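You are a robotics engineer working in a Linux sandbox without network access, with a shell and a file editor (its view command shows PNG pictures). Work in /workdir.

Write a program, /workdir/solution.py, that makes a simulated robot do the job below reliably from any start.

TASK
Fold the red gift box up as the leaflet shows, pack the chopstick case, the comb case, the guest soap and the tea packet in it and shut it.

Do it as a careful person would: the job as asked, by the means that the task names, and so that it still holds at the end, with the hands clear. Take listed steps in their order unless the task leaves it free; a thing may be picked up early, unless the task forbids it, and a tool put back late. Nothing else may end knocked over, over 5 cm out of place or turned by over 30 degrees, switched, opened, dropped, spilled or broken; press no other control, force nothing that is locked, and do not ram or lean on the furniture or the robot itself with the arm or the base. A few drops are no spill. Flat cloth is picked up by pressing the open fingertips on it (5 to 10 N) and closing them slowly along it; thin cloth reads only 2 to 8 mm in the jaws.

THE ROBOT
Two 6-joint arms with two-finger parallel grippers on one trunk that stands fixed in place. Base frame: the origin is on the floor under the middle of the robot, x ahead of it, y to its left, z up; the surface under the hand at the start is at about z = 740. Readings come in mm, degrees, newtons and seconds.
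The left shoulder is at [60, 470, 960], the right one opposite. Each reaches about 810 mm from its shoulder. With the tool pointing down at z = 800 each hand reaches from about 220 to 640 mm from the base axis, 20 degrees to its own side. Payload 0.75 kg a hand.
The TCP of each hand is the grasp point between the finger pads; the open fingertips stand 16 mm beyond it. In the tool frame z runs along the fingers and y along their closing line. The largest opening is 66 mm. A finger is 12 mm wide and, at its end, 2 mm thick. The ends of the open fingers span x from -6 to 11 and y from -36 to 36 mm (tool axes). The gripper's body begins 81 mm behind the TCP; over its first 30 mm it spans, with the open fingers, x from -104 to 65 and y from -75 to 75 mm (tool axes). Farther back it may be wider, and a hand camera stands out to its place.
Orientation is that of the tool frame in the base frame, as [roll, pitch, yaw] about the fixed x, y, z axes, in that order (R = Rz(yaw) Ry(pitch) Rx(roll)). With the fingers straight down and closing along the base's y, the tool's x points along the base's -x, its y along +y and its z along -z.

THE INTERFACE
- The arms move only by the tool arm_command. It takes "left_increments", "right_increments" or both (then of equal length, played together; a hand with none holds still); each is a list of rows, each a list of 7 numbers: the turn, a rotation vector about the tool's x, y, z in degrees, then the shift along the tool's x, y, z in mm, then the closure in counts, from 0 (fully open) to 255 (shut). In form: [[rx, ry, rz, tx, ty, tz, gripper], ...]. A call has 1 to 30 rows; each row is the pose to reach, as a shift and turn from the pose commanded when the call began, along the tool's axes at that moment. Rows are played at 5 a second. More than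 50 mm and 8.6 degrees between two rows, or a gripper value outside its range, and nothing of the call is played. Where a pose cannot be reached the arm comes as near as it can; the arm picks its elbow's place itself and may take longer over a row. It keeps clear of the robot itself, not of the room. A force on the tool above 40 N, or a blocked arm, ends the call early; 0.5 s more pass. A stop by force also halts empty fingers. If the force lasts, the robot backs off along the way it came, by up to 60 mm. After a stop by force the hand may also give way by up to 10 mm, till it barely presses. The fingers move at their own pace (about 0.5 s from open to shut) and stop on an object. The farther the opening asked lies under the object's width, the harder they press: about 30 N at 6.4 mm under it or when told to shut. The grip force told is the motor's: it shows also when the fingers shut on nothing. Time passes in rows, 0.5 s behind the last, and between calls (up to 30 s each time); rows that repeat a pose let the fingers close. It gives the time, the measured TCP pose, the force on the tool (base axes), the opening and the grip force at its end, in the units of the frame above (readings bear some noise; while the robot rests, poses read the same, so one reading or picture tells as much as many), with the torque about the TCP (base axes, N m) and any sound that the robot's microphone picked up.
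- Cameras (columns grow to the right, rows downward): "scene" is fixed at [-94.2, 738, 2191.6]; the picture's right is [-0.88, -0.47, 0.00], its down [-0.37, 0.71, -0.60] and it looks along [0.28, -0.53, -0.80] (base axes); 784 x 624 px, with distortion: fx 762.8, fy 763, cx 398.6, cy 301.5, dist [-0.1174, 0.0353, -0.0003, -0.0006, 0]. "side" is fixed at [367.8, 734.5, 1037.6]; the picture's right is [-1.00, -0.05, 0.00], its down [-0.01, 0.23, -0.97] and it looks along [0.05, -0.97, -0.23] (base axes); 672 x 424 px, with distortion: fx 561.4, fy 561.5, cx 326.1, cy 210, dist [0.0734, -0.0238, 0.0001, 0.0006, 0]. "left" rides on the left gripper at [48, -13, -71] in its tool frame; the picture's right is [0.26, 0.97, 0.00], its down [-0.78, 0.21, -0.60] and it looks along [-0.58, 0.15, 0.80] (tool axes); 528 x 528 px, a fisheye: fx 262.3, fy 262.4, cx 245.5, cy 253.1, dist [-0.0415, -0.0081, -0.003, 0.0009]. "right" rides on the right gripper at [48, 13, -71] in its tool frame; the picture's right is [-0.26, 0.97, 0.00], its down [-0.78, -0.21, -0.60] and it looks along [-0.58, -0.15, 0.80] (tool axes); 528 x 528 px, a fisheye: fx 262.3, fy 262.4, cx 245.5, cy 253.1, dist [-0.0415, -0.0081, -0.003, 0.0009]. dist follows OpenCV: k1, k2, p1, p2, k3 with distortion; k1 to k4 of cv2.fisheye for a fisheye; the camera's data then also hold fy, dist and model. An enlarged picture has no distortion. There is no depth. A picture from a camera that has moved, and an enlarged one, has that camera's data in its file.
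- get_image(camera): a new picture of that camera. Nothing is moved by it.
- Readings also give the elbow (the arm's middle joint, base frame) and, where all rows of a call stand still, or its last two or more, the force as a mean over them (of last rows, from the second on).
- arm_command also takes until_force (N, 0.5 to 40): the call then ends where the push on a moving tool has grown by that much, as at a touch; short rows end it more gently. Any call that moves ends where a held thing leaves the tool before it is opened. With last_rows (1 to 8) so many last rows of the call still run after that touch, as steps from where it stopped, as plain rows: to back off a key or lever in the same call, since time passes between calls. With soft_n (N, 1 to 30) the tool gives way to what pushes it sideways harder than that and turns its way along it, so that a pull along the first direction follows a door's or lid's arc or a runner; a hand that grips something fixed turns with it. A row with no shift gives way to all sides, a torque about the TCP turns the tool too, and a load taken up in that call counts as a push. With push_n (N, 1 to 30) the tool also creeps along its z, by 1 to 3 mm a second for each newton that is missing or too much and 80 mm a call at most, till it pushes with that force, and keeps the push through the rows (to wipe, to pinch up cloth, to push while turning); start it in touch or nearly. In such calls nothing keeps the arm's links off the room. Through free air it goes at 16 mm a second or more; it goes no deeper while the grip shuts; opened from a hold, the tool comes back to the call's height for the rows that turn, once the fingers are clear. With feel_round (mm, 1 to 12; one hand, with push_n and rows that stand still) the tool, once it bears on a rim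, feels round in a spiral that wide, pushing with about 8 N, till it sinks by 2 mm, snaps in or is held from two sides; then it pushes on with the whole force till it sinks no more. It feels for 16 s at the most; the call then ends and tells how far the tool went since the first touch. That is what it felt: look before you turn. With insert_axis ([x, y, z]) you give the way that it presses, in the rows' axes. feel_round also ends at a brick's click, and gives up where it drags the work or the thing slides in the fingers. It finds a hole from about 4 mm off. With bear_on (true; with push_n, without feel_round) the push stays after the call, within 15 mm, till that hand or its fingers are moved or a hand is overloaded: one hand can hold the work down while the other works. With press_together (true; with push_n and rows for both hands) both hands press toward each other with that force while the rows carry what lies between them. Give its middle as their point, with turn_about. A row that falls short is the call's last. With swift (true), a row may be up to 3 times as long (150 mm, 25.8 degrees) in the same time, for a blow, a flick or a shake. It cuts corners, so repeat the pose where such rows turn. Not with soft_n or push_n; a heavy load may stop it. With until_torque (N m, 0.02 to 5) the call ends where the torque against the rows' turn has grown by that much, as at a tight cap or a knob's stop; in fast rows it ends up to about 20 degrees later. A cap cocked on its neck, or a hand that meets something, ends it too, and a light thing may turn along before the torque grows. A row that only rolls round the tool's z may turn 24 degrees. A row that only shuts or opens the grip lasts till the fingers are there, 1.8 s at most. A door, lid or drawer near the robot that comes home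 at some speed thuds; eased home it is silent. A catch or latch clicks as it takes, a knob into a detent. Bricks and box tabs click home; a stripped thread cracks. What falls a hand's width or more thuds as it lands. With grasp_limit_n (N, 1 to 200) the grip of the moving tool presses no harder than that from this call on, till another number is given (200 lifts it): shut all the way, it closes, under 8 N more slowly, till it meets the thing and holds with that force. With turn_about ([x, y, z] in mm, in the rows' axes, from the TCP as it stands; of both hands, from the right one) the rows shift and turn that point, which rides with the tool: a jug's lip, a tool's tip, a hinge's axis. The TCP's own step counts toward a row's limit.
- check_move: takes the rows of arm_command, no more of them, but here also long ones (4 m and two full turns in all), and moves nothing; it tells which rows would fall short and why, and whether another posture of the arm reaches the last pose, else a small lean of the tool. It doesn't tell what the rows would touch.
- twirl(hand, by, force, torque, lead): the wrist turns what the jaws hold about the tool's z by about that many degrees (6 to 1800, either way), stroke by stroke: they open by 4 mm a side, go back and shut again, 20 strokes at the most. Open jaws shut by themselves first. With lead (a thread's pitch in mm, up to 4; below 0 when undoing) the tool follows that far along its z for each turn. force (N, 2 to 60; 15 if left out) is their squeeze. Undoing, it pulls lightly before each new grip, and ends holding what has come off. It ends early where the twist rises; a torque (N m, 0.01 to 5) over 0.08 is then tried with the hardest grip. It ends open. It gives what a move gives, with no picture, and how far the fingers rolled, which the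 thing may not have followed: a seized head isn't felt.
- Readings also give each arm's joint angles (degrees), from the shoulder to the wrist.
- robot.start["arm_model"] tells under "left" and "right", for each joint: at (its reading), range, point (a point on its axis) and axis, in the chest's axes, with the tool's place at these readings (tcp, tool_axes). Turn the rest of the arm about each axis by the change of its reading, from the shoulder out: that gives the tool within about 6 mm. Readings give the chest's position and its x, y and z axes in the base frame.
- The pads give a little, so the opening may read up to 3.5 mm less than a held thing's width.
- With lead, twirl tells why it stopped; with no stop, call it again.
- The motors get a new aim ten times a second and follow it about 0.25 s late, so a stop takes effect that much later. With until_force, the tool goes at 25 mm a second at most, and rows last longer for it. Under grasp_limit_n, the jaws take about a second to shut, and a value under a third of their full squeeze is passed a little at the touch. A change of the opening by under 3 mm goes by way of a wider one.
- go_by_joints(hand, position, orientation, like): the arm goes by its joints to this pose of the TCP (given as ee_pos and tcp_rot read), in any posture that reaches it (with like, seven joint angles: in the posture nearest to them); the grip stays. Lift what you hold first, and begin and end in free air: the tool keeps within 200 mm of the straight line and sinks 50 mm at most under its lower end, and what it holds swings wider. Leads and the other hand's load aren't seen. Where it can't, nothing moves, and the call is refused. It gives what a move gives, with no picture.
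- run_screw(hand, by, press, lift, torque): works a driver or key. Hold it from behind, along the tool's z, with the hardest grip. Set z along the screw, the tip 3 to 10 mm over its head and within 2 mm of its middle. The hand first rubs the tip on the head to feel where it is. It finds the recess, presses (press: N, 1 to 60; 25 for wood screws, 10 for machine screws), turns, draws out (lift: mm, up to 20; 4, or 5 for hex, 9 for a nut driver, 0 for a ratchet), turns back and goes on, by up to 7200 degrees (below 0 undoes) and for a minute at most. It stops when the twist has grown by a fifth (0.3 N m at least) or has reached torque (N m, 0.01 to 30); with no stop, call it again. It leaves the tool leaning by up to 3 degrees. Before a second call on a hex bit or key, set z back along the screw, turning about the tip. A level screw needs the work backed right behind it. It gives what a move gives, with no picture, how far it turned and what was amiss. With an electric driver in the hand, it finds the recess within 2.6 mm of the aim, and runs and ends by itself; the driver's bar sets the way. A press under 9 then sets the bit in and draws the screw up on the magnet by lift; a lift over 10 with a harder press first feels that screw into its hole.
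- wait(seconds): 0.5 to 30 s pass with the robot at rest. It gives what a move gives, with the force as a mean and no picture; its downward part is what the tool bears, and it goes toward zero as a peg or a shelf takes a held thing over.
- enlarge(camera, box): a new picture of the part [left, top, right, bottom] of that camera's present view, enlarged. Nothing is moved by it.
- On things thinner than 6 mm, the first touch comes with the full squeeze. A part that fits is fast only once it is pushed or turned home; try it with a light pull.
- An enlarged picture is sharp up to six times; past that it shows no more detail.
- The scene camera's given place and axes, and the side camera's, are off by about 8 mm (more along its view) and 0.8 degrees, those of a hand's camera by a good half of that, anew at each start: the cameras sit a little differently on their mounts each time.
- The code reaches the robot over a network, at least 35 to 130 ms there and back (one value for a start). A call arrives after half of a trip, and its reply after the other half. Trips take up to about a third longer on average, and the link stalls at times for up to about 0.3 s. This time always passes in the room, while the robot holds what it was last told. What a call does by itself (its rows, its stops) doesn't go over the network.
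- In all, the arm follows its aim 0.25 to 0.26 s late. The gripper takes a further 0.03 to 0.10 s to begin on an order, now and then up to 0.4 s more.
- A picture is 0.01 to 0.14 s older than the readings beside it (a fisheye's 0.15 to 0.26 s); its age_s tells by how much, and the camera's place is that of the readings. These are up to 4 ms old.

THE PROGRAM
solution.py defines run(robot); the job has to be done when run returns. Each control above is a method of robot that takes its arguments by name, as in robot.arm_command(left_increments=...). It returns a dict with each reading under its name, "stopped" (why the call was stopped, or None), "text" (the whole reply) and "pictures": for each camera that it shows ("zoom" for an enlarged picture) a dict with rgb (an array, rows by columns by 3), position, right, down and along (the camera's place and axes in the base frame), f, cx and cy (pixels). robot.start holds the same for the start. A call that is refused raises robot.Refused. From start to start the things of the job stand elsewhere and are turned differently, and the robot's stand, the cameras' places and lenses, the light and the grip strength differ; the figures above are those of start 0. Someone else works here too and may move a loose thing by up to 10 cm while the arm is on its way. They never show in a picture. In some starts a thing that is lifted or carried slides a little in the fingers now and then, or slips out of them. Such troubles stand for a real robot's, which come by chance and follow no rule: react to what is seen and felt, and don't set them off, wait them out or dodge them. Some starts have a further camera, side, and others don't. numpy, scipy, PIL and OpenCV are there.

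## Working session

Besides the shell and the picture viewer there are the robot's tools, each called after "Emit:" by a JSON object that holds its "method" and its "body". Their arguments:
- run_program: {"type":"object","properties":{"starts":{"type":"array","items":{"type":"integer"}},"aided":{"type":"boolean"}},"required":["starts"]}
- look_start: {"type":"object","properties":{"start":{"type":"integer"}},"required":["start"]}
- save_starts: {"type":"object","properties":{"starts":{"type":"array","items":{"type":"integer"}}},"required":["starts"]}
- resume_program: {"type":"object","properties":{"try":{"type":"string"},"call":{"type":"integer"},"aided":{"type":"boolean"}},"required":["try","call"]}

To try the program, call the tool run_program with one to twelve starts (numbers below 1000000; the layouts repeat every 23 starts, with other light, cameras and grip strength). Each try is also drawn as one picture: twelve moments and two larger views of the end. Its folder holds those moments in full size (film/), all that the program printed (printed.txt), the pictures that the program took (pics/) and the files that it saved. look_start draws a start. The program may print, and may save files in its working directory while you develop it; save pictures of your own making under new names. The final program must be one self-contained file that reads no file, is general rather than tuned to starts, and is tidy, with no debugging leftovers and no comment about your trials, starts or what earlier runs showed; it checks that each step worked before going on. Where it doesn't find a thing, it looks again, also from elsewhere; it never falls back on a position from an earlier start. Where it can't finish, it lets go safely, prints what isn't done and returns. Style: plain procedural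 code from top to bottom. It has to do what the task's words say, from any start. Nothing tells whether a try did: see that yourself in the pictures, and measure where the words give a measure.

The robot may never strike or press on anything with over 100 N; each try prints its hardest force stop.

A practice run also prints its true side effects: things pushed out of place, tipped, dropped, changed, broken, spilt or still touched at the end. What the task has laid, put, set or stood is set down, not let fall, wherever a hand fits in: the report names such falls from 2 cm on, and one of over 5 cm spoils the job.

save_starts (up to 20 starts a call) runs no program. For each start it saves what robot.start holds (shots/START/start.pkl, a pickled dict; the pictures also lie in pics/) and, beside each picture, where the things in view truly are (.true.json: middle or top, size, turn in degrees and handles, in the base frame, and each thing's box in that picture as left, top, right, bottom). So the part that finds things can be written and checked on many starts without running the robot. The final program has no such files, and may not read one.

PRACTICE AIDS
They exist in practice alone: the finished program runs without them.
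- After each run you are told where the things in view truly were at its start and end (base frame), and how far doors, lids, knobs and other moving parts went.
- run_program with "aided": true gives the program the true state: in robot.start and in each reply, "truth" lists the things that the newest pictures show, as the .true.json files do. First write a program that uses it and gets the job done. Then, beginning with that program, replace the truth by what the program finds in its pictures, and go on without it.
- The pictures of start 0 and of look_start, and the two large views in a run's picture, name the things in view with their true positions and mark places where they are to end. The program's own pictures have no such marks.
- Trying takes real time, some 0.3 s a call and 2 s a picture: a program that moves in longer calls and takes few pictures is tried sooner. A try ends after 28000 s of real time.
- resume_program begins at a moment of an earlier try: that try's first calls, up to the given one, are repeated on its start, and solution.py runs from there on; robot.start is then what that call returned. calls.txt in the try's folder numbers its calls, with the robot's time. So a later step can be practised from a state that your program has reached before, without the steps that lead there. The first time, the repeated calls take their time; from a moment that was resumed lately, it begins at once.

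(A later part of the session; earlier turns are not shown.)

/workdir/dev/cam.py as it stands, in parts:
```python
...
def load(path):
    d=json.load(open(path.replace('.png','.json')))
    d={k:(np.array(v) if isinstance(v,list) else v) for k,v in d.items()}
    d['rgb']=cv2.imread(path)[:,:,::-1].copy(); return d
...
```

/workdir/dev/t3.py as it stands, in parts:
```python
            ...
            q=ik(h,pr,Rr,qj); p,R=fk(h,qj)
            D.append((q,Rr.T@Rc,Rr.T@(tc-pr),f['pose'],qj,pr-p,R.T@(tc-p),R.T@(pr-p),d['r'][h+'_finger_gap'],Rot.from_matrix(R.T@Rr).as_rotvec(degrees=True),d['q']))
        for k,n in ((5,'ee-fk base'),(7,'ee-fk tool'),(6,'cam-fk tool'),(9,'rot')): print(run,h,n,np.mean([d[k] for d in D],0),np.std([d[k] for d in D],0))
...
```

```bash
cd /workdir
mkdir -p src; cat > src/a_kin.py <<'EOF'
import numpy as np
import cv2
from scipy.ndimage import map_coordinates
from scipy.optimize import least_squares
from scipy.spatial.transform import Rotation

# ---------------------------------------------------------------- geometry

X, Y, Z = np.eye(3)
TABLE = 740.0
SIDE = {'left': 1, 'right': -1}
OTHER = {'left': 'right', 'right': 'left'}
TIP = np.array([3.1, 0.0, 16.0])
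FLANGE = np.array([[0, 0, 1], [0, 1, 0], [-1, 0, 0.0]])
LINKS = np.array([[0, 0, 0], [59.55, 0, 300], [200, 0, 0], [100, 0, 0], [104.7, 0, 0], [95, 0, 0]])
LIMITS = np.array([[-175, 175], [-104, 70], [2, 178], [-175, 175], [-105, 126], [-175, 175.0]])


class Failed(Exception):
    """A step that could not be done."""


def vec(*values):
    return np.array(values, float)


def unit(v):
    return v / (np.linalg.norm(v) + 1e-12)


def rot(axis, degrees):
    a = np.radians(degrees)
    x, y, z = axis
    k = np.array([[0, -z, y], [z, 0, -x], [-y, x, 0.0]])
    return np.eye(3) + np.sin(a) * k + (1 - np.cos(a)) * k @ k


def turn(rotvec):
    return rot(unit(np.asarray(rotvec, float)), np.linalg.norm(rotvec))


def turn_vector(R):
    return Rotation.from_matrix(R).as_rotvec(degrees=True)


def tool(azimuth, tilt, spin):
    """Fingers down, spun about the vertical, then the wrist leaned by tilt toward the azimuth."""
    a = np.radians(azimuth)
    return rot((-np.sin(a), np.cos(a), 0), tilt) @ rot(Z, spin) @ np.diag([-1.0, 1, -1])


def chain(hand, q):
    """TCP place and axes, joint places and joint axes for joint angles q."""
    p, R, points, axes = vec(60, 470 * SIDE[hand], 960), np.eye(3), [], []
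    for axis, angle, link in zip((Z, Y, Y, X, Y, X), q - vec(0, 0, 90, 0, 0, 0), LINKS):
        points.append(p)
        axes.append(R @ axis)
        R = R @ rot(axis, angle)
        p = p + R @ link
    return p, R @ FLANGE, np.array(points), np.array(axes)


def solve_joints(hand, p, R, near):
    """Joint angles that put the TCP at p with axes R, or None when out of reach."""
    w = p - 199.7 * R[:, 2] - vec(60, 470 * SIDE[hand], 960)
    upper, d = np.hypot(59.55, 300), np.linalg.norm(w)
    if d > upper + 299:
        return None
    bend = np.degrees(np.arctan2(300, 59.55))
    waist = np.degrees(np.arctan2(w[1], w[0]))
    shoulder = bend - np.degrees(np.arctan2(w[2], np.hypot(w[0], w[1]))
                                 + np.arccos((upper ** 2 + d * d - 9e4) / (2 * upper * d)))
    elbow = 270 - bend - np.degrees(np.arccos((upper ** 2 + 9e4 - d * d) / (600 * upper)))
    M = (rot(Z, waist) @ rot(Y, shoulder + elbow - 90)).T @ R @ FLANGE.T
    a, b, c = np.degrees([np.arctan2(M[1, 0], -M[2, 0]), np.arccos(np.clip(M[0, 0], -1, 1)),
                          np.arctan2(M[0, 1], M[0, 2])])
    options = [vec(waist, shoulder, elbow, a, b, c),
               vec(waist, shoulder, elbow, a % 360 - 180, -b, c % 360 - 180)]
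    return min(options, key=lambda q: np.abs(q - near)[3:5].sum())


def gravity_torque(hand, q):
    p, R, points, axes = chain(hand, q)
    masses = ((1, points[1] + 0.69 * (points[2] - points[1]), 0.79),
              (2, points[2] + 0.52 * (points[3] - points[2]), 0.32),
              (3, (points[3] + points[4]) / 2, 0.41), (5, p + R @ vec(-12, 0, -108), 0.81))
    torque = np.zeros(6)
    for last, centre, mass in masses:
        arm = (centre - points[:last + 1]) / 1000
        torque[:last + 1] += 9.81 * mass * (axes[:last + 1, 1] * arm[:, 0] - axes[:last + 1, 0] * arm[:, 1])
    return torque
EOF
cat > src/b_arm.py <<'EOF'


# ---------------------------------------------------------------- moving the arms

STATE = {}
ARM = {}
OPEN, SHUT = 0, 255


def begin(robot):
    STATE.update(robot=robot, reply=robot.start)
    for hand in SIDE:
        ARM[hand] = dict(offset=np.zeros(6), shift=np.zeros(3), mount=np.zeros(6), grip=OPEN,
                         band=vec(0.15, 0.82, 0.45, 0.27, 0.28, 0.3), sag=vec(0, 0.16, 0.11, 0.3, 0.3, 0),
                         heading=np.zeros(6), rests=[])
        ARM[hand]['aim'] = ARM[hand]['sent'] = read_joints(hand)


def read_joints(hand):
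    reply, s = STATE['reply'], -SIDE[hand]
    coarse = np.array(reply[hand + '_joint angles'], float)[[0, 1, 3, 4, 5, 6]] * vec(s, 1, 1, s, 1, s)
    R = Rotation.from_euler('xyz', reply[hand + '_tcp_rot'], degrees=True).as_matrix()
    fine = solve_joints(hand, np.array(reply[hand + '_ee_pos'], float), R, coarse)
    return coarse if fine is None else np.clip(fine, coarse - 0.06, coarse + 0.06)


def tip_at(hand, q):
    """True place and axes of the fingertips for the joint readings q."""
    p, R = chain(hand, q + ARM[hand]['offset'])[:2]
    return p + R @ TIP + ARM[hand]['shift'], R


def tip(hand):
    return tip_at(hand, read_joints(hand))


def aim(hand):
    return tip_at(hand, ARM[hand]['aim'])


def joints_for(hand, p, R, near=None):
    """Joint readings at which the fingertips truly have that pose; None if there are none."""
    arm = ARM[hand]
    near = vec(0, 0, 90, 0, 60, 0) if near is None else near + arm['offset']
    q = solve_joints(hand, p - R @ TIP - arm['shift'], R, near)
    if q is None:
        return None
    q = q - arm['offset']
    return q if np.all((q > LIMITS[:, 0] + 2) & (q < LIMITS[:, 1] - 1.5)) else None


def jump(hand, p, R):
    """Go by the joints, which also makes the commanded pose known."""
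    q = solve_joints(hand, p, R, vec(0, 0, 90, 0, 60, 0))
    angles = Rotation.from_matrix(R).as_euler('xyz', degrees=True)
    STATE['reply'] = STATE['robot'].go_by_joints(hand=hand, position=p.tolist(), orientation=angles.tolist())
    ARM[hand].update(sent=q, aim=read_joints(hand), heading=np.zeros(6))


def plan(hand, poses, speed):
    """Joint rows along straight pieces through the poses (place, axes), at speed mm/s."""
    q = ARM[hand]['aim']
    p, R = tip_at(hand, q)
    knots, times = [(p, R)], [0.0]
    for p1, R1 in poses:
        R1 = R if R1 is None else R1
        seconds = max(np.linalg.norm(p1 - p) / speed, np.linalg.norm(turn_vector(R1 @ R.T)) / min(36, 0.6 * speed))
        p, R = np.asarray(p1, float), R1
        knots.append((p, R))
        times.append(times[-1] + seconds + 1e-6)
    rows = []
    for t in np.linspace(0, times[-1], int(np.ceil(times[-1] * 5)) + 1)[1:]:
        k = min(np.searchsorted(times, t) - 1, len(times) - 2)
        (p0, R0), (p1, R1) = knots[k], knots[k + 1]
        s = (t - times[k]) / (times[k + 1] - times[k])
        q = joints_for(hand, p0 + s * (p1 - p0), turn(s * turn_vector(R1 @ R0.T)) @ R0, q)
        if q is None:
            raise Failed('the %s hand cannot reach %s' % (hand, np.round(p1)))
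        rows.append(q)
    return rows


def play(rows, grips=None, **options):
    """Play joint rows {hand: rows}, each joint led by its friction and held up against its sag."""
    count = max(len(r) for r in rows.values())
    commands = {}
    for hand, qs in rows.items():
        arm, commands[hand] = ARM[hand], []
        arm['grip'] = (grips or {}).get(hand, arm['grip'])
        for q in list(qs) + [qs[-1]] * (count - len(qs)):
            arm['heading'] = np.clip(arm['heading'] + (q - arm['aim']) / 0.04, -1, 1)
            arm['aim'] = q
            commands[hand].append(q + arm['heading'] * arm['band'] - arm['sag'] * gravity_torque(hand, q))
    for first in range(0, count, 30):
        increments = {}
        for hand in rows:
            p0, R0 = chain(hand, ARM[hand]['sent'])[:2]
            increments[hand + '_increments'] = [
                [*turn_vector(R0.T @ R).tolist(), *(R0.T @ (p - p0)).tolist(), int(ARM[hand]['grip'])]
                for p, R in (chain(hand, q)[:2] for q in commands[hand][first:first + 30])]
            ARM[hand]['sent'] = commands[hand][first:first + 30][-1]
        STATE['reply'] = STATE['robot'].arm_command(**increments, **options)
        if STATE['reply']['stopped']:
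            raise Failed('the arm was stopped: %s' % STATE['reply']['stopped'])


def move(hand, poses, speed=120, grip=None):
    play({hand: plan(hand, poses, speed)}, None if grip is None else {hand: grip})


def move_both(paths, speed=120, grips=None):
    play({hand: plan(hand, poses, speed) for hand, poses in paths.items()}, grips)


def set_grip(hand, grip, **options):
    play({hand: [ARM[hand]['aim']] * 2}, {hand: grip}, **options)


def note_rest(hand):
    """Learn the joints' friction and sag from where the arm has come to rest in free air."""
    arm, q = ARM[hand], read_joints(hand)
    arm['rests'].append((arm['sent'] - q, arm['heading'].copy(), gravity_torque(hand, q)))
    lag, heading, torque = (np.array(v) for v in zip(*arm['rests']))
    for j in (0, 1, 2, 4):
        A = np.vstack([np.stack([heading[:, j], -torque[:, j]], 1), [[0.7, 0], [0, 2.0]]])
        b = np.r_[lag[:, j], 0.7 * arm['band'][j], 2.0 * arm['sag'][j]]
        arm['band'][j], arm['sag'][j] = np.linalg.lstsq(A, b, rcond=None)[0]


def rest(seconds=0.5):
    STATE['reply'] = STATE['robot'].wait(seconds=seconds)
EOF
python3 - <<'EOF'
import re
cam=open('/workdir/dev/cam.py').read()
EOF
cat > src/c_model.py <<'EOF'


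# ---------------------------------------------------------------- the box's shape
# Box axes: u from the front wall toward the lid, v to the left, w up; mm on the flat blank.

CARD = 1.5


def mirrored(half):
    return half + [(u, -v) for u, v in half[::-1]]


def make_panels():
    """name: (parent, a point on the crease, the crease's axis, outline)"""
    ear = [(58, 98.5), (58, 145.8), (62.3, 150), (95.1, 150), (109.1, 125), (111.1, 98.5)]
    wing = [(114.9, 92.7), (116.4, 100.7), (119.7, 108), (126.2, 116.5), (134.7, 124.5), (146.7, 132),
            (161.2, 141.1), (200.3, 141.1), (217.8, 92.7)]
    panels = {
        'base': (None, (0, 0), X, mirrored([(-56, 100.5), (56, 100.5)])),
        'front': ('base', (-56, 0), Y,
                  mirrored([(-102, 0.01), (-103.5, 5.5), (-107, 9.5), (-112.6, 11), (-112.6, 98.5), (-56, 98.5)])),
        'back': ('base', (56, 0), -Y, mirrored([(56, 98.5), (113, 98.5)])),
        'lid': ('back', (113, 0), -Y, mirrored([(113, 92.7), (222, 92.7)])),
        'tuck': ('lid', (222, 0), -Y,
                 mirrored([(222, 88.1), (251.5, 88.1), (260, 86.4), (267, 81.7), (271.8, 74.5), (273.5, 66.1)]))}
    for side, s in SIDE.items():
        for name, parent, crease, outline in (
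                ('front ear', 'front', 98.5, [(-u, v) for u, v in ear]),
                ('back ear', 'back', 98.5, ear),
                ('wing', 'lid', 92.7, wing),
                ('outer', 'base', 100.5, [(-56.5, 100.5), (-56.5, 157.7), (56.5, 157.7), (56.5, 100.5)]),
                ('top', side + ' outer', 157.7, [(-53.6, 157.7), (-53.4, 162.5), (53.4, 162.5), (53.6, 157.7)]),
                ('inner', side + ' top', 162.5, [(-53.4, 162.5), (-50.6, 217.8), (50.6, 217.8), (53.4, 162.5)])):
            panels[side + ' ' + name] = (parent, (0, crease * s), X * s, [(u, v * s) for u, v in outline])
    return panels


def sample_rim(outline, step=4.0):
    """Points along an outline with their outward directions, and the ring of points between them."""
    a = np.array(outline, float)
    b = np.roll(a, -1, 0)
    sense = np.sign((a[:, 0] * b[:, 1] - a[:, 1] * b[:, 0]).sum())
    points, normals, ring = [], [], []
    for p, q in zip(a, b):
        n, d = max(1, round(np.linalg.norm(q - p) / step)), unit(q - p)
        for k in range(n):
            points.append([*(p + (q - p) * (k + 0.5) / n), 0])
            ring.append([*(p + (q - p) * k / n), 0])
            normals.append([sense * d[1], -sense * d[0], 0])
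    return np.array(points), np.array(normals), np.array(ring)


def flat_outline():
    """The points of the panels' rims that border the table while the blank lies flat."""
    points, normals = [], []
    for name, (p, d, _) in RIMS.items():
        free = np.ones(len(p), bool)
        for panel in PANELS.values():
            outline = np.array(panel[3], np.float32)
            free &= np.array([cv2.pointPolygonTest(outline, (u, v), True) < -1 for u, v, _ in p + 3.3 * d])
        if name.endswith('inner'):
            free &= ~((np.abs(np.abs(p[:, 0]) - 30) < 13) & (np.abs(p[:, 1]) > 216))
        points.append(p[free])
        normals.append(d[free])
    return np.vstack(points), np.vstack(normals)


PANELS = make_panels()
RIMS = {name: sample_rim(panel[3]) for name, panel in PANELS.items()}
FLAT_POINTS, FLAT_NORMALS = flat_outline()
BOX = {'x': 0.0, 'y': 0.0, 'yaw': 0.0}


def frames(box):
    """For each panel the turn and shift that carry its flat coordinates into the room."""
    result = {'base': (rot(Z, box['yaw']), vec(box['x'], box['y'], TABLE + CARD / 2))}
    for name, (parent, point, axis, _) in PANELS.items():
        if parent:
            (R, t), Q, p = result[parent], rot(axis, box.get(name, 0)), vec(*point, 0)
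            result[name] = (R @ Q, t + R @ (p - Q @ p))
    return result


def at(u, v, w):
    """The room's point at box coordinates u, v and height w over the table."""
    return vec(BOX['x'], BOX['y'], TABLE) + rot(Z, BOX['yaw']) @ vec(u, v, w)


def in_box(p):
    return rot(Z, -BOX['yaw']) @ (p - vec(BOX['x'], BOX['y'], TABLE))


def lean(azimuth, tilt, spin):
    """tool(), with the directions counted from the box's u."""
    return tool(azimuth + BOX['yaw'], tilt, spin + BOX['yaw'])
EOF
cat > src/d_cam.py <<'EOF'


# ---------------------------------------------------------------- cameras

def camera_pose(picture):
    u, _, vt = np.linalg.svd(np.stack([picture['right'], picture['down'], picture['along']], 1))
    return u @ vt, np.array(picture['position'], float)


def project(picture, points, pose=None):
    R, t = pose or picture['pose']
    c = (np.asarray(points, float) - t) @ R
    x, y, z = c[..., 0], c[..., 1], c[..., 2]
    k = picture.get('dist')
    if picture.get('model') == 'fisheye':
        r = np.hypot(x, y) + 1e-9
        angle = np.arctan2(r, z)
        a2 = np.minimum(angle, 1.5) ** 2
        s = angle * (1 + a2 * (k[0] + a2 * (k[1] + a2 * (k[2] + a2 * k[3])))) / r
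        a, b = x * s, y * s
    else:
        a, b = x / np.maximum(z, 1e-3), y / np.maximum(z, 1e-3)
        if picture.get('model') == 'radial':
            r2 = np.minimum(a * a + b * b, 1.5)
            s = 1 + r2 * (k[0] + r2 * (k[1] + r2 * k[4]))
            a, b = (a * s + 2 * k[2] * a * b + k[3] * (r2 + 2 * a * a),
                    b * s + k[2] * (r2 + 2 * b * b) + 2 * k[3] * a * b)
    return np.stack([picture['f'] * a + picture['cx'], picture.get('fy', picture['f']) * b + picture['cy']], -1)


def hand_camera(hand, q):
    """True pose of a hand's camera at the joint readings q."""
    s, mount = SIDE[hand], ARM[hand]['mount']
    p, R = tip_at(hand, q)
    axes = np.array([[0.2559 * s, -0.7757, -0.5769], [0.9667, 0.2054 * s, 0.1525 * s], [0, -0.5968, 0.8024]])
    return R @ turn(mount[3:]) @ axes, p + R @ (vec(48, -13 * s, -70.5) + mount[:3] - TIP)


def take(camera):
    picture = STATE['robot'].get_image(camera=camera)['pictures'][camera]
    picture['camera'] = camera
    if camera in SIDE:
        picture['joints'] = read_joints(camera)
        picture['pose'] = hand_camera(camera, picture['joints'])
    else:
        picture['pose'] = STATE.get(camera) or camera_pose(picture)
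    return picture


def card_maps(picture):
    """How red each pixel is, and its green value, in which card and table differ most."""
    if 'red' not in picture:
        f = cv2.GaussianBlur(picture['rgb'].astype(np.float32), (0, 0), 0.6) + 2
        picture['red'], picture['green'] = (f[..., 0] - np.maximum(f[..., 1], f[..., 2])) / f[..., 0], f[..., 1]
    return picture['red'], picture['green']


def find_edges(picture, pixels, normals, reach):
    """Offset along each normal to the nearest step from card to something bright, and whether there is one."""
    red, green = card_maps(picture)
    s = np.arange(-reach - 3, reach + 3.01, 0.5)
    c = pixels[:, None, :] + s[None, :, None] * normals[:, None, :]
    r, g = (map_coordinates(m, [c[..., 1], c[..., 0]], order=1) for m in (red, green))
    middle, g0, g1 = (g[:, :-12] + g[:, 12:]) / 2, g[:, 6:-6], g[:, 7:-5]
    step = (r[:, :-12] > 0.42) & (r[:, 12:] < 0.25) & (g[:, 12:] > 1.6 * g[:, :-12]) & (g0 <= middle) & (g1 > middle)
    offsets = s[6:-6] + 0.5 * (middle - g0) / np.maximum(g1 - g0, 1e-3)
    best = np.arange(len(pixels)), np.argmin(np.where(step, np.abs(offsets), 1e9), 1)
    return offsets[best], step[best]


def edge_normals(picture, points, along, outward, pose):
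    pixels = project(picture, points, pose)
    t = project(picture, points + along, pose) - pixels
    n = np.stack([t[:, 1], -t[:, 0]], 1) / (np.linalg.norm(t, axis=1)[:, None] + 1e-9)
    return pixels, n * np.sign(((project(picture, points + outward, pose) - pixels) * n).sum(1))[:, None]


def fit_camera(picture, reaches=(40, 30, 20, 14, 10, 6, 4, 3, 3)):
    """The camera's true pose from the flat blank's outline, with its weight matrix; None if too little shows."""
    (R0, t0), (B, b) = picture['pose'], frames(BOX)['base']
    points, outward = FLAT_POINTS @ B.T + b, FLAT_NORMALS @ B.T
    points = points + np.where(((t0 - points) * outward).sum(1) > 0, -CARD / 2, CARD / 2)[:, None] * Z
    x, prior = np.zeros(6), vec(10, 10, 10, 4, 4, 4) ** -2

    def pose(x):
        return turn(x[3:]) @ R0, t0 + x[:3]

    for reach in reaches:
        pixels, normals = edge_normals(picture, points, np.cross(Z, outward), outward, pose(x))
        d, ok = find_edges(picture, pixels, normals, reach)
        if ok.sum() < 30:
            return None
        J = np.stack([((project(picture, points[ok], pose(x + 0.01 * e)) - pixels[ok]) * normals[ok]).sum(1) * 100
                      for e in np.eye(6)], 1)
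        d, dx = d[ok], np.zeros(6)
        for _ in range(5):
            w = 1 / (1 + ((d - J @ dx) / (0.15 * reach)) ** 2) / (0.15 * reach + 0.3) ** 2
            weight = J.T @ (J * w[:, None]) + np.diag(prior)
            dx = np.linalg.solve(weight, J.T @ (w * d) - prior * x)
        x = x + dx
    close = np.abs(d - J @ dx) < 1
    return (pose(x), weight) if close.sum() > 60 and close.mean() > 0.8 else None


def fit_arm(hand, views):
    """Joint offsets, shift and camera mount that explain the camera poses seen at the given joint readings."""
    arm = ARM[hand]
    spread = vec(0.7, 0.7, 0.7, 4, 4, 4, 7, 7, 2, 4, 4, 4, 0.5, 0.5, 0.5)
    roots = [np.linalg.cholesky(np.linalg.inv(np.linalg.inv(w) + np.diag(vec(.3, .3, .3, .07, .07, .07) ** 2))).T
             for _, _, w in views]

    def errors(x):
        arm.update(offset=x[:6], shift=x[6:9], mount=x[9:])
        result = []
        for (q, (R, t), _), root in zip(views, roots):
            Rm, tm = hand_camera(hand, q)
            result.extend(root @ np.r_[tm - t, turn_vector(Rm @ R.T)])
        return np.r_[result, x / spread]

    fit = least_squares(errors, np.r_[arm['offset'], arm['shift'], arm['mount']], loss='soft_l1', f_scale=2)
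    return np.sqrt(np.mean(errors(fit.x)[:6 * len(views)] ** 2))
EOF
cat > dev/devtools.py <<'EOF'


# ---- dev only
import pickle, json, os
np.set_printoptions(precision=1, suppress=True, linewidth=200)
class Counting:
    def __init__(s, robot): s.r=robot; s.n=0; s.start=robot.start; s.Refused=robot.Refused; s.truth={}; s.log=[]; s.eat(robot.start)
    def eat(s, r):
        for t in r.get('truth') or []:
            s.truth[t['name'].replace('red gift box ','').replace(' wall','').replace('lid wing','wing').replace(' flap','')]=dict(t,n=s.n)
    def __getattr__(s, k):
        f=getattr(s.r,k)
        def g(**kw):
            s.n+=1; r=f(**kw); s.eat(r)
            if r.get('stopped'): print('STOPPED', s.n, r['stopped'])
            for l in r['text'].split('\n'):
                if 'sound' in l or 'heard' in l or 'click' in l or 'short' in l: print('  TEXT', s.n, l)
            return r
        return g
def truth(label='', names=None):
    R=STATE['robot']; T=R.truth; b=T.get('red gift box')
    s=' '.join('%s=%.0f%s'%(n.replace('left ','L').replace('right ','R').replace(' ',''),t['now'],'' if t['n']>=R.n-1 else '?') for n,t in sorted(T.items()) if 'now' in t and (abs(t['now'])>1.5))
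    print('[%d %.0fs] %s |'%(R.n,STATE['reply']['clock'],label), b and (b['centre'],b['yaw']+90,b['tilt']), s)
def where(h):
    r=STATE['reply']; print('     ',h,'tip',in_box(tip(h)[0]),'aim',in_box(aim(h)[0]),'F',rot(Z,-BOX['yaw'])@r[h+'_force'],'gap',r[h+'_finger_gap'])
def checkpoint(name):
    R=STATE['robot']
    pickle.dump(dict(ARM=ARM,BOX=BOX,STATE={k:v for k,v in STATE.items() if k!='robot'},n=R.n,truth=R.truth),open('cp_%s.pkl'%name,'wb')); print('CHECKPOINT',name,R.n)
def restore(robot,path):
    d=pickle.load(open(path,'rb')); R=Counting(robot); R.n=d['n']; R.truth=d['truth']
    ARM.update(d['ARM']); BOX.update(d['BOX']); STATE.update(d['STATE']); STATE['robot']=R
def snap(label,cam='scene',half=260,centre=None):
    R=STATE['robot']; p=STATE['fixed'][cam]; c=at(30,0,40) if centre is None else centre
    q=project(p,c); w=half*p['f']/np.linalg.norm(c-p['pose'][1]); H,W=p['shape']; hh=w*H/W
    im=R.enlarge(camera=cam,box=[int(max(0,q[0]-w)),int(max(0,q[1]-hh)),int(min(W,q[0]+w)),int(min(H,q[1]+hh))])['pictures']['zoom']['rgb']
    im=np.ascontiguousarray((255*(im/255.)**0.7).astype(np.uint8)[:,:,::-1]); cv2.putText(im,'%d %s'%(R.n,label),(8,30),0,1.0,(0,255,255),2)
    cv2.imwrite('snap_%04d.jpg'%R.n,im); truth(label)
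def dev_begin(robot):
    begin(Counting(robot))
    STATE['fixed']={c:dict({k:v for k,v in p.items() if k!='rgb'},pose=camera_pose(p),shape=p['rgb'].shape[:2]) for c,p in robot.start['pictures'].items() if c not in SIDE}
EOF
cat > build.py <<'EOF'
import sys,glob
parts=[open(f).read() for f in sorted(glob.glob('/workdir/src/*.py'))]
if len(sys.argv)>1:
    parts.append(open('/workdir/dev/devtools.py').read())
    parts.append('RESUME=%r\n'%(sys.argv[2] if len(sys.argv)>2 else None))
    parts.append(open(sys.argv[1]).read())
open('/workdir/solution.py','w').write(''.join(parts))
open('/workdir/dev/lib.py','w').write(''.join(open(f).read() for f in sorted(glob.glob('/workdir/src/*.py'))))
compile(''.join(parts),'solution.py','exec')
EOF
cat > sheet.py <<'EOF'
import sys,glob,cv2,numpy as np
run=sys.argv[1]; cols=int(sys.argv[2]) if len(sys.argv)>2 else 4; a=int(sys.argv[3]) if len(sys.argv)>3 else 0; b=int(sys.argv[4]) if len(sys.argv)>4 else 999
d=sorted(glob.glob('/workdir/runs/*'+run+'*'))[-1]
fs=sorted(glob.glob(d+'/snap_*.jpg'))[a:b]; w=min(784,1600//cols); h=int(w*0.78)
ims=[cv2.resize(cv2.imread(f),(w,h),interpolation=cv2.INTER_AREA) for f in fs]
while len(ims)%cols: ims.append(np.zeros((h,w,3),np.uint8))
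cv2.imwrite('/workdir/pics/v.png',np.vstack([np.hstack(ims[i:i+cols]) for i in range(0,len(ims),cols)])); print(d,len(fs))
EOF
cat > src/e_calib.py <<'EOF'


# ---------------------------------------------------------------- getting ready

def park_pose(hand):
    return vec(250, 400 * SIDE[hand], 985), tool(0, 0, 0)


def park(hand):
    p, R = aim(hand)
    move(hand, [(vec(p[0], p[1], max(p[2], 930)), R), park_pose(hand)], 220)


def calibrate(hand):
    """Look at the flat blank from many postures and learn where the hand truly is."""
    s, views = SIDE[hand], []
    for x, y, z, azimuth, tilt, spin in (
            (330, 30, 900, 130, 25, -30), (400, 0, 860, 170, 35, -10), (330, -10, 830, 110, 35, 20),
            (300, 40, 850, 80, 25, 50), (370, 60, 880, 110, 5, 0), (390, 20, 830, 120, 25, -60),
            (310, 0, 870, 140, 35, -100), (290, -20, 840, 100, 30, -60)):
        p = vec(x + 0.5 * (BOX['x'] - 350), s * y + 0.6 * BOX['y'], z)
        R = tool(s * azimuth, tilt, s * spin)
        while joints_for(hand, p, R) is None or joints_for(hand, p, R)[2] < 25:
            p = p + 10 * unit(vec(60, 470 * s, z) - p)
        move(hand, [(p, R)], 200)
        rest()
        note_rest(hand)
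        picture = take(hand)
        found = fit_camera(picture)
        if found:
            views.append((picture['joints'], *found))
            error = fit_arm(hand, views)
    if len(views) < 5 or error > 3:
        raise Failed('the %s hand could not take its bearings from the blank' % hand)
    return len(views), error
EOF
cat > dev/e1.py <<'EOF'
def run(robot):
    if RESUME: restore(robot,RESUME)
    else:
        dev_begin(robot)
        b=STATE['robot'].truth['red gift box']; BOX.update(x=b['centre'][0],y=b['centre'][1],yaw=b['yaw']+90)
        for h in SIDE: jump(h,*park_pose(h))
        for h in SIDE:
            print(h,calibrate(h)); park(h); a=ARM[h]; print(a['offset'],a['shift'],a['mount'],a['band']*10,a['sag']*10)
        checkpoint('cal')
    L,R='left','right'
    move_both({L:[(at(0,50,60),lean(100,40,-90))],R:[(at(-130,-60,60),lean(180,35,90))]},grips={L:SHUT,R:SHUT}); where(L); where(R)
    for w in (10,4,2,0,-2,-4,-8):
        move(L,[(at(0,50,w),None)],40); where(L)
    for w in (10,4,2,0,-2):
        move(R,[(at(-122,-60,w),None)],40); where(R)
    snap('down')
    for u in (-116,-113,-111,-109):
        move(R,[(at(u,-60,-1),None)],20); where(R); truth()
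    for a in (4,8,14,22,35,50,70,90):
        r=53 if a<20 else 48
        move(R,[(at(-56-r*np.cos(np.radians(a)),-60,r*np.sin(np.radians(a))),None)],20); where(R); truth(a)
        if a in (14,50,90): snap(str(a))
    move(R,[(at(-110,-60,50),None)],40); snap('released'); rest(3); truth('later')
EOF
python3 build.py dev/e1.py
```

```text
(no output)
```

Emit:
{"method": "run_program", "body": {"starts": [11], "aided": true}}

```text
start 11: the program crashed; ended at 30 s after 27 calls; force stops 0; side effects: none; picture: runs/010_start11/film.png
truly, at the start (base frame, mm): red gift box middle [340.0, -68.0, 741.0], turned -114.0 degrees; chopstick case middle [393.0, 214.0, 748.0], turned -62.0 degrees; red gift box inside top [344.0, -70.0, 742.0], turned -114.0 degrees; comb case middle [331.0, -492.0, 748.0], turned -78.0 degrees; guest soap middle [554.0, 142.0, 749.0], turned 100.0 degrees; tea packet middle [572.0, -325.0, 749.0], turned 171.0 degrees; red gift box right lid wing middle [449.0, -241.0, 741.0], turned to 0.0 degrees (shut 90.0, open 0.0); red gift box right back ear middle [366.0, -214.0, 741.0], turned to 0.0 degrees (shut 90.0, open 0.0); red gift box right inner wall middle [263.0, -242.0, 741.0], turned to 0.0 degrees (shut 90.0, open 0.0); red gift box right wall top middle [276.0, -215.0, 741.0], turned to 0.0 degrees (shut 90.0, open 0.0); red gift box lid middle [494.0, -136.0, 741.0], turned to -0.0 degrees (shut 90.0, open 0.0); red gift box right outer wall middle [288.0, -186.0, 741.0], turned to 0.0 degrees (shut 90.0, open 0.0); red gift box tuck flap middle [567.0, -168.0, 741.0], turned to -0.0 degrees (shut 90.0, open 0.0); red gift box back wall middle [418.0, -102.0, 741.0], turned to -0.0 degrees (shut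 90.0, open 0.0); red gift box left front ear middle [314.0, 78.0, 741.0], turned to -0.0 degrees (shut 90.0, open 0.0); red gift box front wall middle [263.0, -34.0, 741.0], turned to 0.0 degrees (shut 90.0, open 0.0)
truly, at the end (base frame, mm): red gift box middle [340.0, -68.0, 741.0], turned -114.0 degrees; chopstick case middle [393.0, 214.0, 748.0], turned -62.0 degrees; red gift box inside top [344.0, -70.0, 742.0], turned -114.0 degrees; comb case middle [331.0, -492.0, 748.0], turned -78.0 degrees; guest soap middle [554.0, 142.0, 749.0], turned 100.0 degrees; tea packet middle [572.0, -325.0, 749.0], turned 171.0 degrees; red gift box front wall middle [263.0, -34.0, 741.0], turned to 0.0 degrees (shut 90.0, open 0.0); red gift box right front ear middle [215.0, -147.0, 741.0], turned to -0.0 degrees (shut 90.0, open 0.0); red gift box right outer wall middle [288.0, -186.0, 741.0], turned to 0.0 degrees (shut 90.0, open 0.0); red gift box left front ear middle [314.0, 78.0, 741.0], turned to -0.0 degrees (shut 90.0, open 0.0); red gift box back wall middle [418.0, -102.0, 741.0], turned to -0.0 degrees (shut 90.0, open 0.0); red gift box left outer wall middle [393.0, 50.0, 741.0], turned to 0.0 degrees (shut 90.0, open 0.0); red gift box right wall top middle [276.0, -215.0, 741.0], turned to 0.0 degrees (shut 90.0, open 0.0); red gift box right back ear middle [366.0, -214.0, 741.0], turned to 0.0 degrees (shut 90.0, open 0.0); red gift box left wall top middle [405.0, 79.0, 741.0], turned to 0.0 degrees (shut 90.0, open 0.0); red gift box right inner wall middle [263.0, -242.0, 741.0], turned to 0.0 degrees (shut 90.0, open 0.0)
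truly, parts that move: red gift box right lid wing turns from 90 (shut) to 0 (open) degrees: 0 at the start, 0 to 0 on the way, 0 at the end; red gift box right back ear turns from 90 (shut) to 0 (open) degrees: 0 at the start, 0 to 0 on the way, 0 at the end; red gift box right inner wall turns from 90 (shut) to 0 (open) degrees: 0 at the start, 0 to 0 on the way, 0 at the end; red gift box right wall top turns from 90 (shut) to 0 (open) degrees: 0 at the start, 0 to 0 on the way, 0 at the end; red gift box lid turns from 90 (shut) to 0 (open) degrees: -0 at the start, -0 to -0 on the way, -0 at the end; red gift box right outer wall turns from 90 (shut) to 0 (open) degrees: 0 at the start, 0 to 0 on the way, 0 at the end; red gift box tuck flap turns from 90 (shut) to 0 (open) degrees: -0 at the start, -0 to -0 on the way, -0 at the end; red gift box back wall turns from 90 (shut) to 0 (open) degrees: -0 at the start, -0 to -0 on the way, -0 at the end
left (8, np.float64(0.7464082462998348))
Traceback (most recent call last):
  File "solution.py", line 522, in run
    print(h,calibrate(h)); park(h); a=ARM[h]; print(a['offset'],a['shift'],a['mount'],a['band']*10,a['sag']*10)
                           ~~~~^^^
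  File "solution.py", line 449, in park
    move(hand, [(vec(p[0], p[1], max(p[2], 930)), R), park_pose(hand)], 220)
    ~~~~^^^^^^^^^^^^^^^^^^^^^^^^^^^^^^^^^^^^^^^^^^^^^^^^^^^^^^^^^^^^^^^^^^^^
  File "solution.py", line 199, in move
    play({hand: plan(hand, poses, speed)}, None if grip is None else {hand: grip})
    ~~~~^^^^^^^^^^^^^^^^^^^^^^^^^^^^^^^^^^^^^^^^^^^^^^^^^^^^^^^^^^^^^^^^^^^^^^^^^^
  File "solution.py", line 193, in play
    STATE['reply'] = STATE['robot'].arm_command(**increments, **options)
                     ~~~~~~~~~~~~~~~~~~~~~~~~~~^^^^^^^^^^^^^^^^^^^^^^^^^
  File "solution.py", line 487, in g
    s.n+=1; r=f(**kw); s.eat(r)
              ~^^^^^^
Refused: row 1 steps farther than a row can; nothing moved
```

```bash
cd /workdir; sed -i 's|seconds = max(np.linalg.norm(p1 - p) / speed, np.linalg.norm(turn_vector(R1 @ R.T)) / min(36, 0.6 \* speed))|seconds = max(np.linalg.norm(p1 - p) / min(speed, 150),\n                      np.linalg.norm(turn_vector(R1 @ R.T)) / min(30, 0.6 * speed))|' src/b_arm.py; grep -n -A1 "seconds = max" src/b_arm.py
python3 build.py dev/e1.py
```

```text
67:        seconds = max(np.linalg.norm(p1 - p) / min(speed, 150),
68-                      np.linalg.norm(turn_vector(R1 @ R.T)) / min(30, 0.6 * speed))
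```

Emit:
{"method": "run_program", "body": {"starts": [11], "aided": true}}

```text
start 11: the program crashed; ended at 32 s after 27 calls; force stops 0; side effects: none; picture: runs/011_start11/film.png
truly, at the start (base frame, mm): red gift box middle [340.0, -68.0, 741.0], turned -114.0 degrees; chopstick case middle [393.0, 214.0, 748.0], turned -62.0 degrees; red gift box inside top [344.0, -70.0, 742.0], turned -114.0 degrees; comb case middle [331.0, -492.0, 748.0], turned -78.0 degrees; guest soap middle [554.0, 142.0, 749.0], turned 100.0 degrees; tea packet middle [572.0, -325.0, 749.0], turned 171.0 degrees; red gift box right lid wing middle [449.0, -241.0, 741.0], turned to 0.0 degrees (shut 90.0, open 0.0); red gift box right back ear middle [366.0, -214.0, 741.0], turned to 0.0 degrees (shut 90.0, open 0.0); red gift box right inner wall middle [263.0, -242.0, 741.0], turned to 0.0 degrees (shut 90.0, open 0.0); red gift box right wall top middle [276.0, -215.0, 741.0], turned to 0.0 degrees (shut 90.0, open 0.0); red gift box lid middle [494.0, -136.0, 741.0], turned to -0.0 degrees (shut 90.0, open 0.0); red gift box right outer wall middle [288.0, -186.0, 741.0], turned to 0.0 degrees (shut 90.0, open 0.0); red gift box tuck flap middle [567.0, -168.0, 741.0], turned to -0.0 degrees (shut 90.0, open 0.0); red gift box back wall middle [418.0, -102.0, 741.0], turned to -0.0 degrees (shut 90.0, open 0.0); red gift box left front ear middle [314.0, 78.0, 741.0], turned to -0.0 degrees (shut 90.0, open 0.0); red gift box front wall middle [263.0, -34.0, 741.0], turned to 0.0 degrees (shut 90.0, open 0.0)
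truly, at the end (base frame, mm): red gift box middle [340.0, -68.0, 741.0], turned -114.0 degrees; chopstick case middle [393.0, 214.0, 748.0], turned -62.0 degrees; red gift box inside top [344.0, -70.0, 742.0], turned -114.0 degrees; comb case middle [331.0, -492.0, 748.0], turned -78.0 degrees; guest soap middle [554.0, 142.0, 749.0], turned 100.0 degrees; tea packet middle [572.0, -325.0, 749.0], turned 171.0 degrees; red gift box front wall middle [263.0, -34.0, 741.0], turned to 0.0 degrees (shut 90.0, open 0.0); red gift box right front ear middle [215.0, -147.0, 741.0], turned to -0.0 degrees (shut 90.0, open 0.0); red gift box right outer wall middle [288.0, -186.0, 741.0], turned to 0.0 degrees (shut 90.0, open 0.0); red gift box left front ear middle [314.0, 78.0, 741.0], turned to -0.0 degrees (shut 90.0, open 0.0); red gift box back wall middle [418.0, -102.0, 741.0], turned to -0.0 degrees (shut 90.0, open 0.0); red gift box left outer wall middle [393.0, 50.0, 741.0], turned to 0.0 degrees (shut 90.0, open 0.0); red gift box right wall top middle [276.0, -215.0, 741.0], turned to 0.0 degrees (shut 90.0, open 0.0); red gift box right back ear middle [366.0, -214.0, 741.0], turned to 0.0 degrees (shut 90.0, open 0.0); red gift box left wall top middle [405.0, 79.0, 741.0], turned to 0.0 degrees (shut 90.0, open 0.0); red gift box right inner wall middle [263.0, -242.0, 741.0], turned to 0.0 degrees (shut 90.0, open 0.0)
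truly, parts that move: red gift box right lid wing turns from 90 (shut) to 0 (open) degrees: 0 at the start, 0 to 0 on the way, 0 at the end; red gift box right back ear turns from 90 (shut) to 0 (open) degrees: 0 at the start, 0 to 0 on the way, 0 at the end; red gift box right inner wall turns from 90 (shut) to 0 (open) degrees: 0 at the start, 0 to 0 on the way, 0 at the end; red gift box right wall top turns from 90 (shut) to 0 (open) degrees: 0 at the start, 0 to 0 on the way, 0 at the end; red gift box lid turns from 90 (shut) to 0 (open) degrees: -0 at the start, -0 to -0 on the way, -0 at the end; red gift box right outer wall turns from 90 (shut) to 0 (open) degrees: 0 at the start, 0 to 0 on the way, 0 at the end; red gift box tuck flap turns from 90 (shut) to 0 (open) degrees: -0 at the start, -0 to -0 on the way, -0 at the end; red gift box back wall turns from 90 (shut) to 0 (open) degrees: -0 at the start, -0 to -0 on the way, -0 at the end
left (8, np.float64(0.6499690271430707))
Traceback (most recent call last):
  File "solution.py", line 523, in run
    print(h,calibrate(h)); park(h); a=ARM[h]; print(a['offset'],a['shift'],a['mount'],a['band']*10,a['sag']*10)
                           ~~~~^^^
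  File "solution.py", line 450, in park
    move(hand, [(vec(p[0], p[1], max(p[2], 930)), R), park_pose(hand)], 220)
    ~~~~^^^^^^^^^^^^^^^^^^^^^^^^^^^^^^^^^^^^^^^^^^^^^^^^^^^^^^^^^^^^^^^^^^^^
  File "solution.py", line 200, in move
    play({hand: plan(hand, poses, speed)}, None if grip is None else {hand: grip})
    ~~~~^^^^^^^^^^^^^^^^^^^^^^^^^^^^^^^^^^^^^^^^^^^^^^^^^^^^^^^^^^^^^^^^^^^^^^^^^^
  File "solution.py", line 194, in play
    STATE['reply'] = STATE['robot'].arm_command(**increments, **options)
                     ~~~~~~~~~~~~~~~~~~~~~~~~~~^^^^^^^^^^^^^^^^^^^^^^^^^
  File "solution.py", line 488, in g
    s.n+=1; r=f(**kw); s.eat(r)
              ~^^^^^^
Refused: row 1 steps farther than a row can; nothing moved
```

```bash
cd /workdir; python3 - <<'EOF'
s=open('src/b_arm.py').read()
s=s.replace('''    for first in range(0, count, 30):
''','''    commands = split_long_rows(commands)
    for first in range(0, len(commands[hand]), 30):
''')
s=s.replace('''def play(rows''','''def split_long_rows(commands):
    result = {hand: [] for hand in commands}
    last = {hand: ARM[hand]['sent'] for hand in commands}
    for row in zip(*commands.values()):
        pieces = 1
        for hand, q in zip(commands, row):
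            (p0, R0), (p1, R1) = chain(hand, last[hand])[:2], chain(hand, q)[:2]
            size = max(np.linalg.norm(p1 - p0) / 46, np.linalg.norm(turn_vector(R1 @ R0.T)) / 8)
            pieces = max(pieces, int(np.ceil(size)))
        for hand, q in zip(commands, row):
            result[hand].extend(np.linspace(last[hand], q, pieces + 1)[1:])
            last[hand] = q
    return result


def play(rows''')
open('src/b_arm.py','w').write(s)
EOF
cat > dry.py <<'EOF'
"""Dry run of solution.py against a kinematics-only stand-in: catches crashes, reach errors and gives the robot time."""
import sys,os,pickle,runpy,json,glob,numpy as np
from scipy.spatial.transform import Rotation as Rot
os.makedirs('/tmp/dry',exist_ok=True); os.chdir('/tmp/dry')
G=runpy.run_path('/workdir/solution.py'); G=G['run'].__globals__
start=int(sys.argv[1]) if len(sys.argv)>1 else 11
class Fake:
    class Refused(Exception): pass
    def __init__(s):
        s.start=pickle.load(open(f'/workdir/shots/{start}/start.pkl','rb')); s.t=0; s.last=dict(s.start)
        s.start['truth']=json.load(open(f'/workdir/shots/{start}/pics/000_scene.true.json'))['things']
    def reply(s,dt):
        s.t+=dt; r=dict(s.last,clock=s.t,text='',stopped=None,truth=[])
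        for h,a in G['ARM'].items():
            q=a['aim']; p,R=G['chain'](h,q)[:2]; k=-G['SIDE'][h]
            r[h+'_ee_pos']=p.tolist(); r[h+'_tcp_rot']=Rot.from_matrix(R).as_euler('xyz',degrees=True).tolist()
            j=q*[k,1,1,k,1,k]; r[h+'_joint angles']=[j[0],j[1],0,*j[2:]]
        return r
    def arm_command(s,**k):
        for h in ('left','right'):
            rows=k.get(h+'_increments')
            if rows:
                n=len(rows); assert n<=30; a=np.vstack([np.zeros(7),rows])
                assert np.linalg.norm(np.diff(a[:,3:6],axis=0),axis=1).max()<50
        return s.reply(n*0.2+0.6)
    def wait(s,seconds): return s.reply(seconds)
    def go_by_joints(s,hand,position,orientation):
        G['ARM'][hand]['aim']=G['solve_joints'](hand,np.array(position),Rot.from_euler('xyz',orientation,degrees=True).as_matrix(),np.array([0,0,90,0,60,0]))
        return s.reply(2.4)
    def get_image(s,camera): s.t+=2; return dict(text='',pictures={camera:dict(s.start['pictures'][camera])})
    def enlarge(s,camera,box): s.t+=2; return dict(text='',pictures={'zoom':dict(s.start['pictures'][camera])})
f=Fake()
for n in ('where','truth'): G[n]=lambda *a,**k:None
G['calibrate']=lambda h:(8,0)
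G['DRY']=True
G['run'](f); print('dry ok, time',round(f.t))
EOF
python3 build.py dev/e1.py; python3 dry.py 11
```

```text
left (8, 0)
[0. 0. 0. 0. 0. 0.] [0. 0. 0.] [0. 0. 0. 0. 0. 0.] [1.5 8.2 4.5 2.7 2.8 3. ] [0.  1.6 1.1 3.  3.  0. ]
right (8, 0)
[0. 0. 0. 0. 0. 0.] [0. 0. 0.] [0. 0. 0. 0. 0. 0.] [1.5 8.2 4.5 2.7 2.8 3. ] [0.  1.6 1.1 3.  3.  0. ]
CHECKPOINT cal 4
dry ok, time 51
```

Emit:
{"method": "run_program", "body": {"starts": [11], "aided": true}}

```text
start 11: the program ran to its end; ended at 102 s after 84 calls; force stops 0; side effects: none; picture: runs/012_start11/film.png
truly, at the start (base frame, mm): red gift box middle [340.0, -68.0, 741.0], turned -114.0 degrees; chopstick case middle [393.0, 214.0, 748.0], turned -62.0 degrees; red gift box inside top [344.0, -70.0, 742.0], turned -114.0 degrees; comb case middle [331.0, -492.0, 748.0], turned -78.0 degrees; guest soap middle [554.0, 142.0, 749.0], turned 100.0 degrees; tea packet middle [572.0, -325.0, 749.0], turned 171.0 degrees; red gift box right lid wing middle [449.0, -241.0, 741.0], turned to 0.0 degrees (shut 90.0, open 0.0); red gift box right back ear middle [366.0, -214.0, 741.0], turned to 0.0 degrees (shut 90.0, open 0.0); red gift box right inner wall middle [263.0, -242.0, 741.0], turned to 0.0 degrees (shut 90.0, open 0.0); red gift box right wall top middle [276.0, -215.0, 741.0], turned to 0.0 degrees (shut 90.0, open 0.0); red gift box lid middle [494.0, -136.0, 741.0], turned to -0.0 degrees (shut 90.0, open 0.0); red gift box right outer wall middle [288.0, -186.0, 741.0], turned to 0.0 degrees (shut 90.0, open 0.0); red gift box tuck flap middle [567.0, -168.0, 741.0], turned to -0.0 degrees (shut 90.0, open 0.0); red gift box back wall middle [418.0, -102.0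, 741.0], turned to -0.0 degrees (shut 90.0, open 0.0); red gift box left front ear middle [314.0, 78.0, 741.0], turned to -0.0 degrees (shut 90.0, open 0.0); red gift box front wall middle [263.0, -34.0, 741.0], turned to 0.0 degrees (shut 90.0, open 0.0)
truly, at the end (base frame, mm): red gift box middle [340.0, -68.0, 741.0], turned -114.0 degrees; chopstick case middle [393.0, 214.0, 748.0], turned -62.0 degrees; red gift box inside top [344.0, -70.0, 742.0], turned -114.0 degrees; comb case middle [331.0, -492.0, 748.0], turned -78.0 degrees; guest soap middle [554.0, 142.0, 749.0], turned 100.0 degrees; tea packet middle [572.0, -325.0, 749.0], turned 171.0 degrees; red gift box left front ear middle [314.0, 78.0, 741.0], turned to -0.0 degrees (shut 90.0, open 0.0); red gift box left wall top middle [405.0, 79.0, 741.0], turned to 0.0 degrees (shut 90.0, open 0.0); red gift box left inner wall middle [417.0, 106.0, 741.0], turned to 0.0 degrees (shut 90.0, open 0.0); red gift box right front ear middle [215.0, -147.0, 741.0], turned to -0.0 degrees (shut 90.0, open 0.0); red gift box left outer wall middle [393.0, 50.0, 741.0], turned to 0.0 degrees (shut 90.0, open 0.0); red gift box right outer wall middle [288.0, -186.0, 741.0], turned to 0.0 degrees (shut 90.0, open 0.0); red gift box right wall top middle [276.0, -215.0, 741.0], turned to 0.0 degrees (shut 90.0, open 0.0); red gift box right inner wall middle [263.0, -242.0, 741.0], turned to 0.0 degrees (shut 90.0, open 0.0); red gift box front wall middle [263.0, -34.0, 741.0], turned to 0.0 degrees (shut 90.0, open 0.0); red gift box right back ear middle [366.0, -214.0, 741.0], turned to 0.0 degrees (shut 90.0, open 0.0)
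truly, parts that move: red gift box right lid wing turns from 90 (shut) to 0 (open) degrees: 0 at the start, 0 to 0 on the way, 0 at the end; red gift box right back ear turns from 90 (shut) to 0 (open) degrees: 0 at the start, 0 to 0 on the way, 0 at the end; red gift box right inner wall turns from 90 (shut) to 0 (open) degrees: 0 at the start, 0 to 0 on the way, 0 at the end; red gift box right wall top turns from 90 (shut) to 0 (open) degrees: 0 at the start, 0 to 0 on the way, 0 at the end; red gift box lid turns from 90 (shut) to 0 (open) degrees: -0 at the start, -0 to -0 on the way, -0 at the end; red gift box right outer wall turns from 90 (shut) to 0 (open) degrees: 0 at the start, 0 to 0 on the way, 0 at the end; red gift box tuck flap turns from 90 (shut) to 0 (open) degrees: -0 at the start, -0 to -0 on the way, -0 at the end; red gift box back wall turns from 90 (shut) to 0 (open) degrees: -0 at the start, -0 to -0 on the way, -0 at the end
 4.1] gap 0.0
  TEXT 62 right hand out of reach, approached as far as the arm can: row 1 (row 1: the arm would meet the robot's body; short by 6.0 mm and 1.0 degrees)
      right tip [ -84.5 -128.1   73.3] aim [-122.  -60.    4.] F [-0.1  0.2  3.7] gap 0.0
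      right tip [ -84.5 -128.3   73.3] aim [-122.  -60.    2.] F [-0.9  0.9  3.9] gap 0.0
      right tip [ -84.3 -128.4   73.3] aim [-122.  -60.   -0.] F [-0.8  0.4  2.9] gap 0.0
      right tip [ -84.3 -128.4   73.3] aim [-122.  -60.   -2.] F [-0.5  0.2  2.7] gap 0.0
[66 84s] down | ([340.0, -68.0, 741.0], -24.0, 0) 
      right tip [ -76.8 -131.2   75.2] aim [-116.  -60.   -1.] F [-1.5  7.5 -4.8] gap 0.0
[67 85s]  | ([340.0, -68.0, 741.0], -24.0, 0) 
      right tip [ -73.9 -132.9   74.7] aim [-113.  -60.   -1.] F [-2.8  7.8 -3.5] gap 0.0
[68 86s]  | ([340.0, -68.0, 741.0], -24.0, 0) 
      right tip [ -72.  -133.3   74.5] aim [-111.  -60.   -1.] F [-2.6  7.9 -3.8] gap 0.0
[69 86s]  | ([340.0, -68.0, 741.0], -24.0, 0) 
      right tip [ -69.6 -134.1   74.2] aim [-109.  -60.   -1.] F [-2.9  7.7 -4.2] gap 0.0
[70 87s]  | ([340.0, -68.0, 741.0], -24.0, 0) 
      right tip [ -70.  -136.    78.1] aim [-108.9  -60.     3.7] F [-0.9  4.9 -4.5] gap 0.0
[71 88s] 4 | ([340.0, -68.0, 741.0], -24.0, 0) 
      right tip [ -69.4 -136.9   81.2] aim [-108.5  -60.     7.4] F [-0.8  4.9 -5.1] gap 0.0
[72 89s] 8 | ([340.0, -68.0, 741.0], -24.0, 0) 
      right tip [ -67.8 -137.3   87.1] aim [-107.4  -60.    12.8] F [-0.2  5.9 -5.7] gap 0.0
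[73 90s] 14 | ([340.0, -68.0, 741.0], -24.0, 0) 
[74 90s] 14 | ([340.0, -68.0, 741.0], -24.0, 0) 
      right tip [ -59.8 -138.3   92.2] aim [-100.5  -60.    18. ] F [-1.4  7.8 -2.7] gap 0.0
[75 91s] 22 | ([340.0, -68.0, 741.0], -24.0, 0) 
      right tip [ -53.4 -143.    99.7] aim [-95.3 -60.   27.5] F [-1.4  4.3 -5.4] gap 0.0
[76 92s] 35 | ([340.0, -68.0, 741.0], -24.0, 0) 
      right tip [ -43.7 -143.9  109.1] aim [-86.9 -60.   36.8] F [-1.4  7.7 -4. ] gap 0.0
[77 94s] 50 | ([340.0, -68.0, 741.0], -24.0, 0) 
[78 94s] 50 | ([340.0, -68.0, 741.0], -24.0, 0) 
      right tip [ -29.4 -148.7  114.3] aim [-72.4 -60.   45.1] F [-1.4  8.7 -3.6] gap 0.0
[79 95s] 70 | ([340.0, -68.0, 741.0], -24.0, 0) 
      right tip [ -14.1 -154.   114.7] aim [-56. -60.  48.] F [-1.7  8.2 -3.1] gap 0.0
[80 97s] 90 | ([340.0, -68.0, 741.0], -24.0, 0) 
[81 97s] 90 | ([340.0, -68.0, 741.0], -24.0, 0) 
[83 99s] released | ([340.0, -68.0, 741.0], -24.0, 0) 
[84 102s] later | ([340.0, -68.0, 741.0], -24.0, 0)
```

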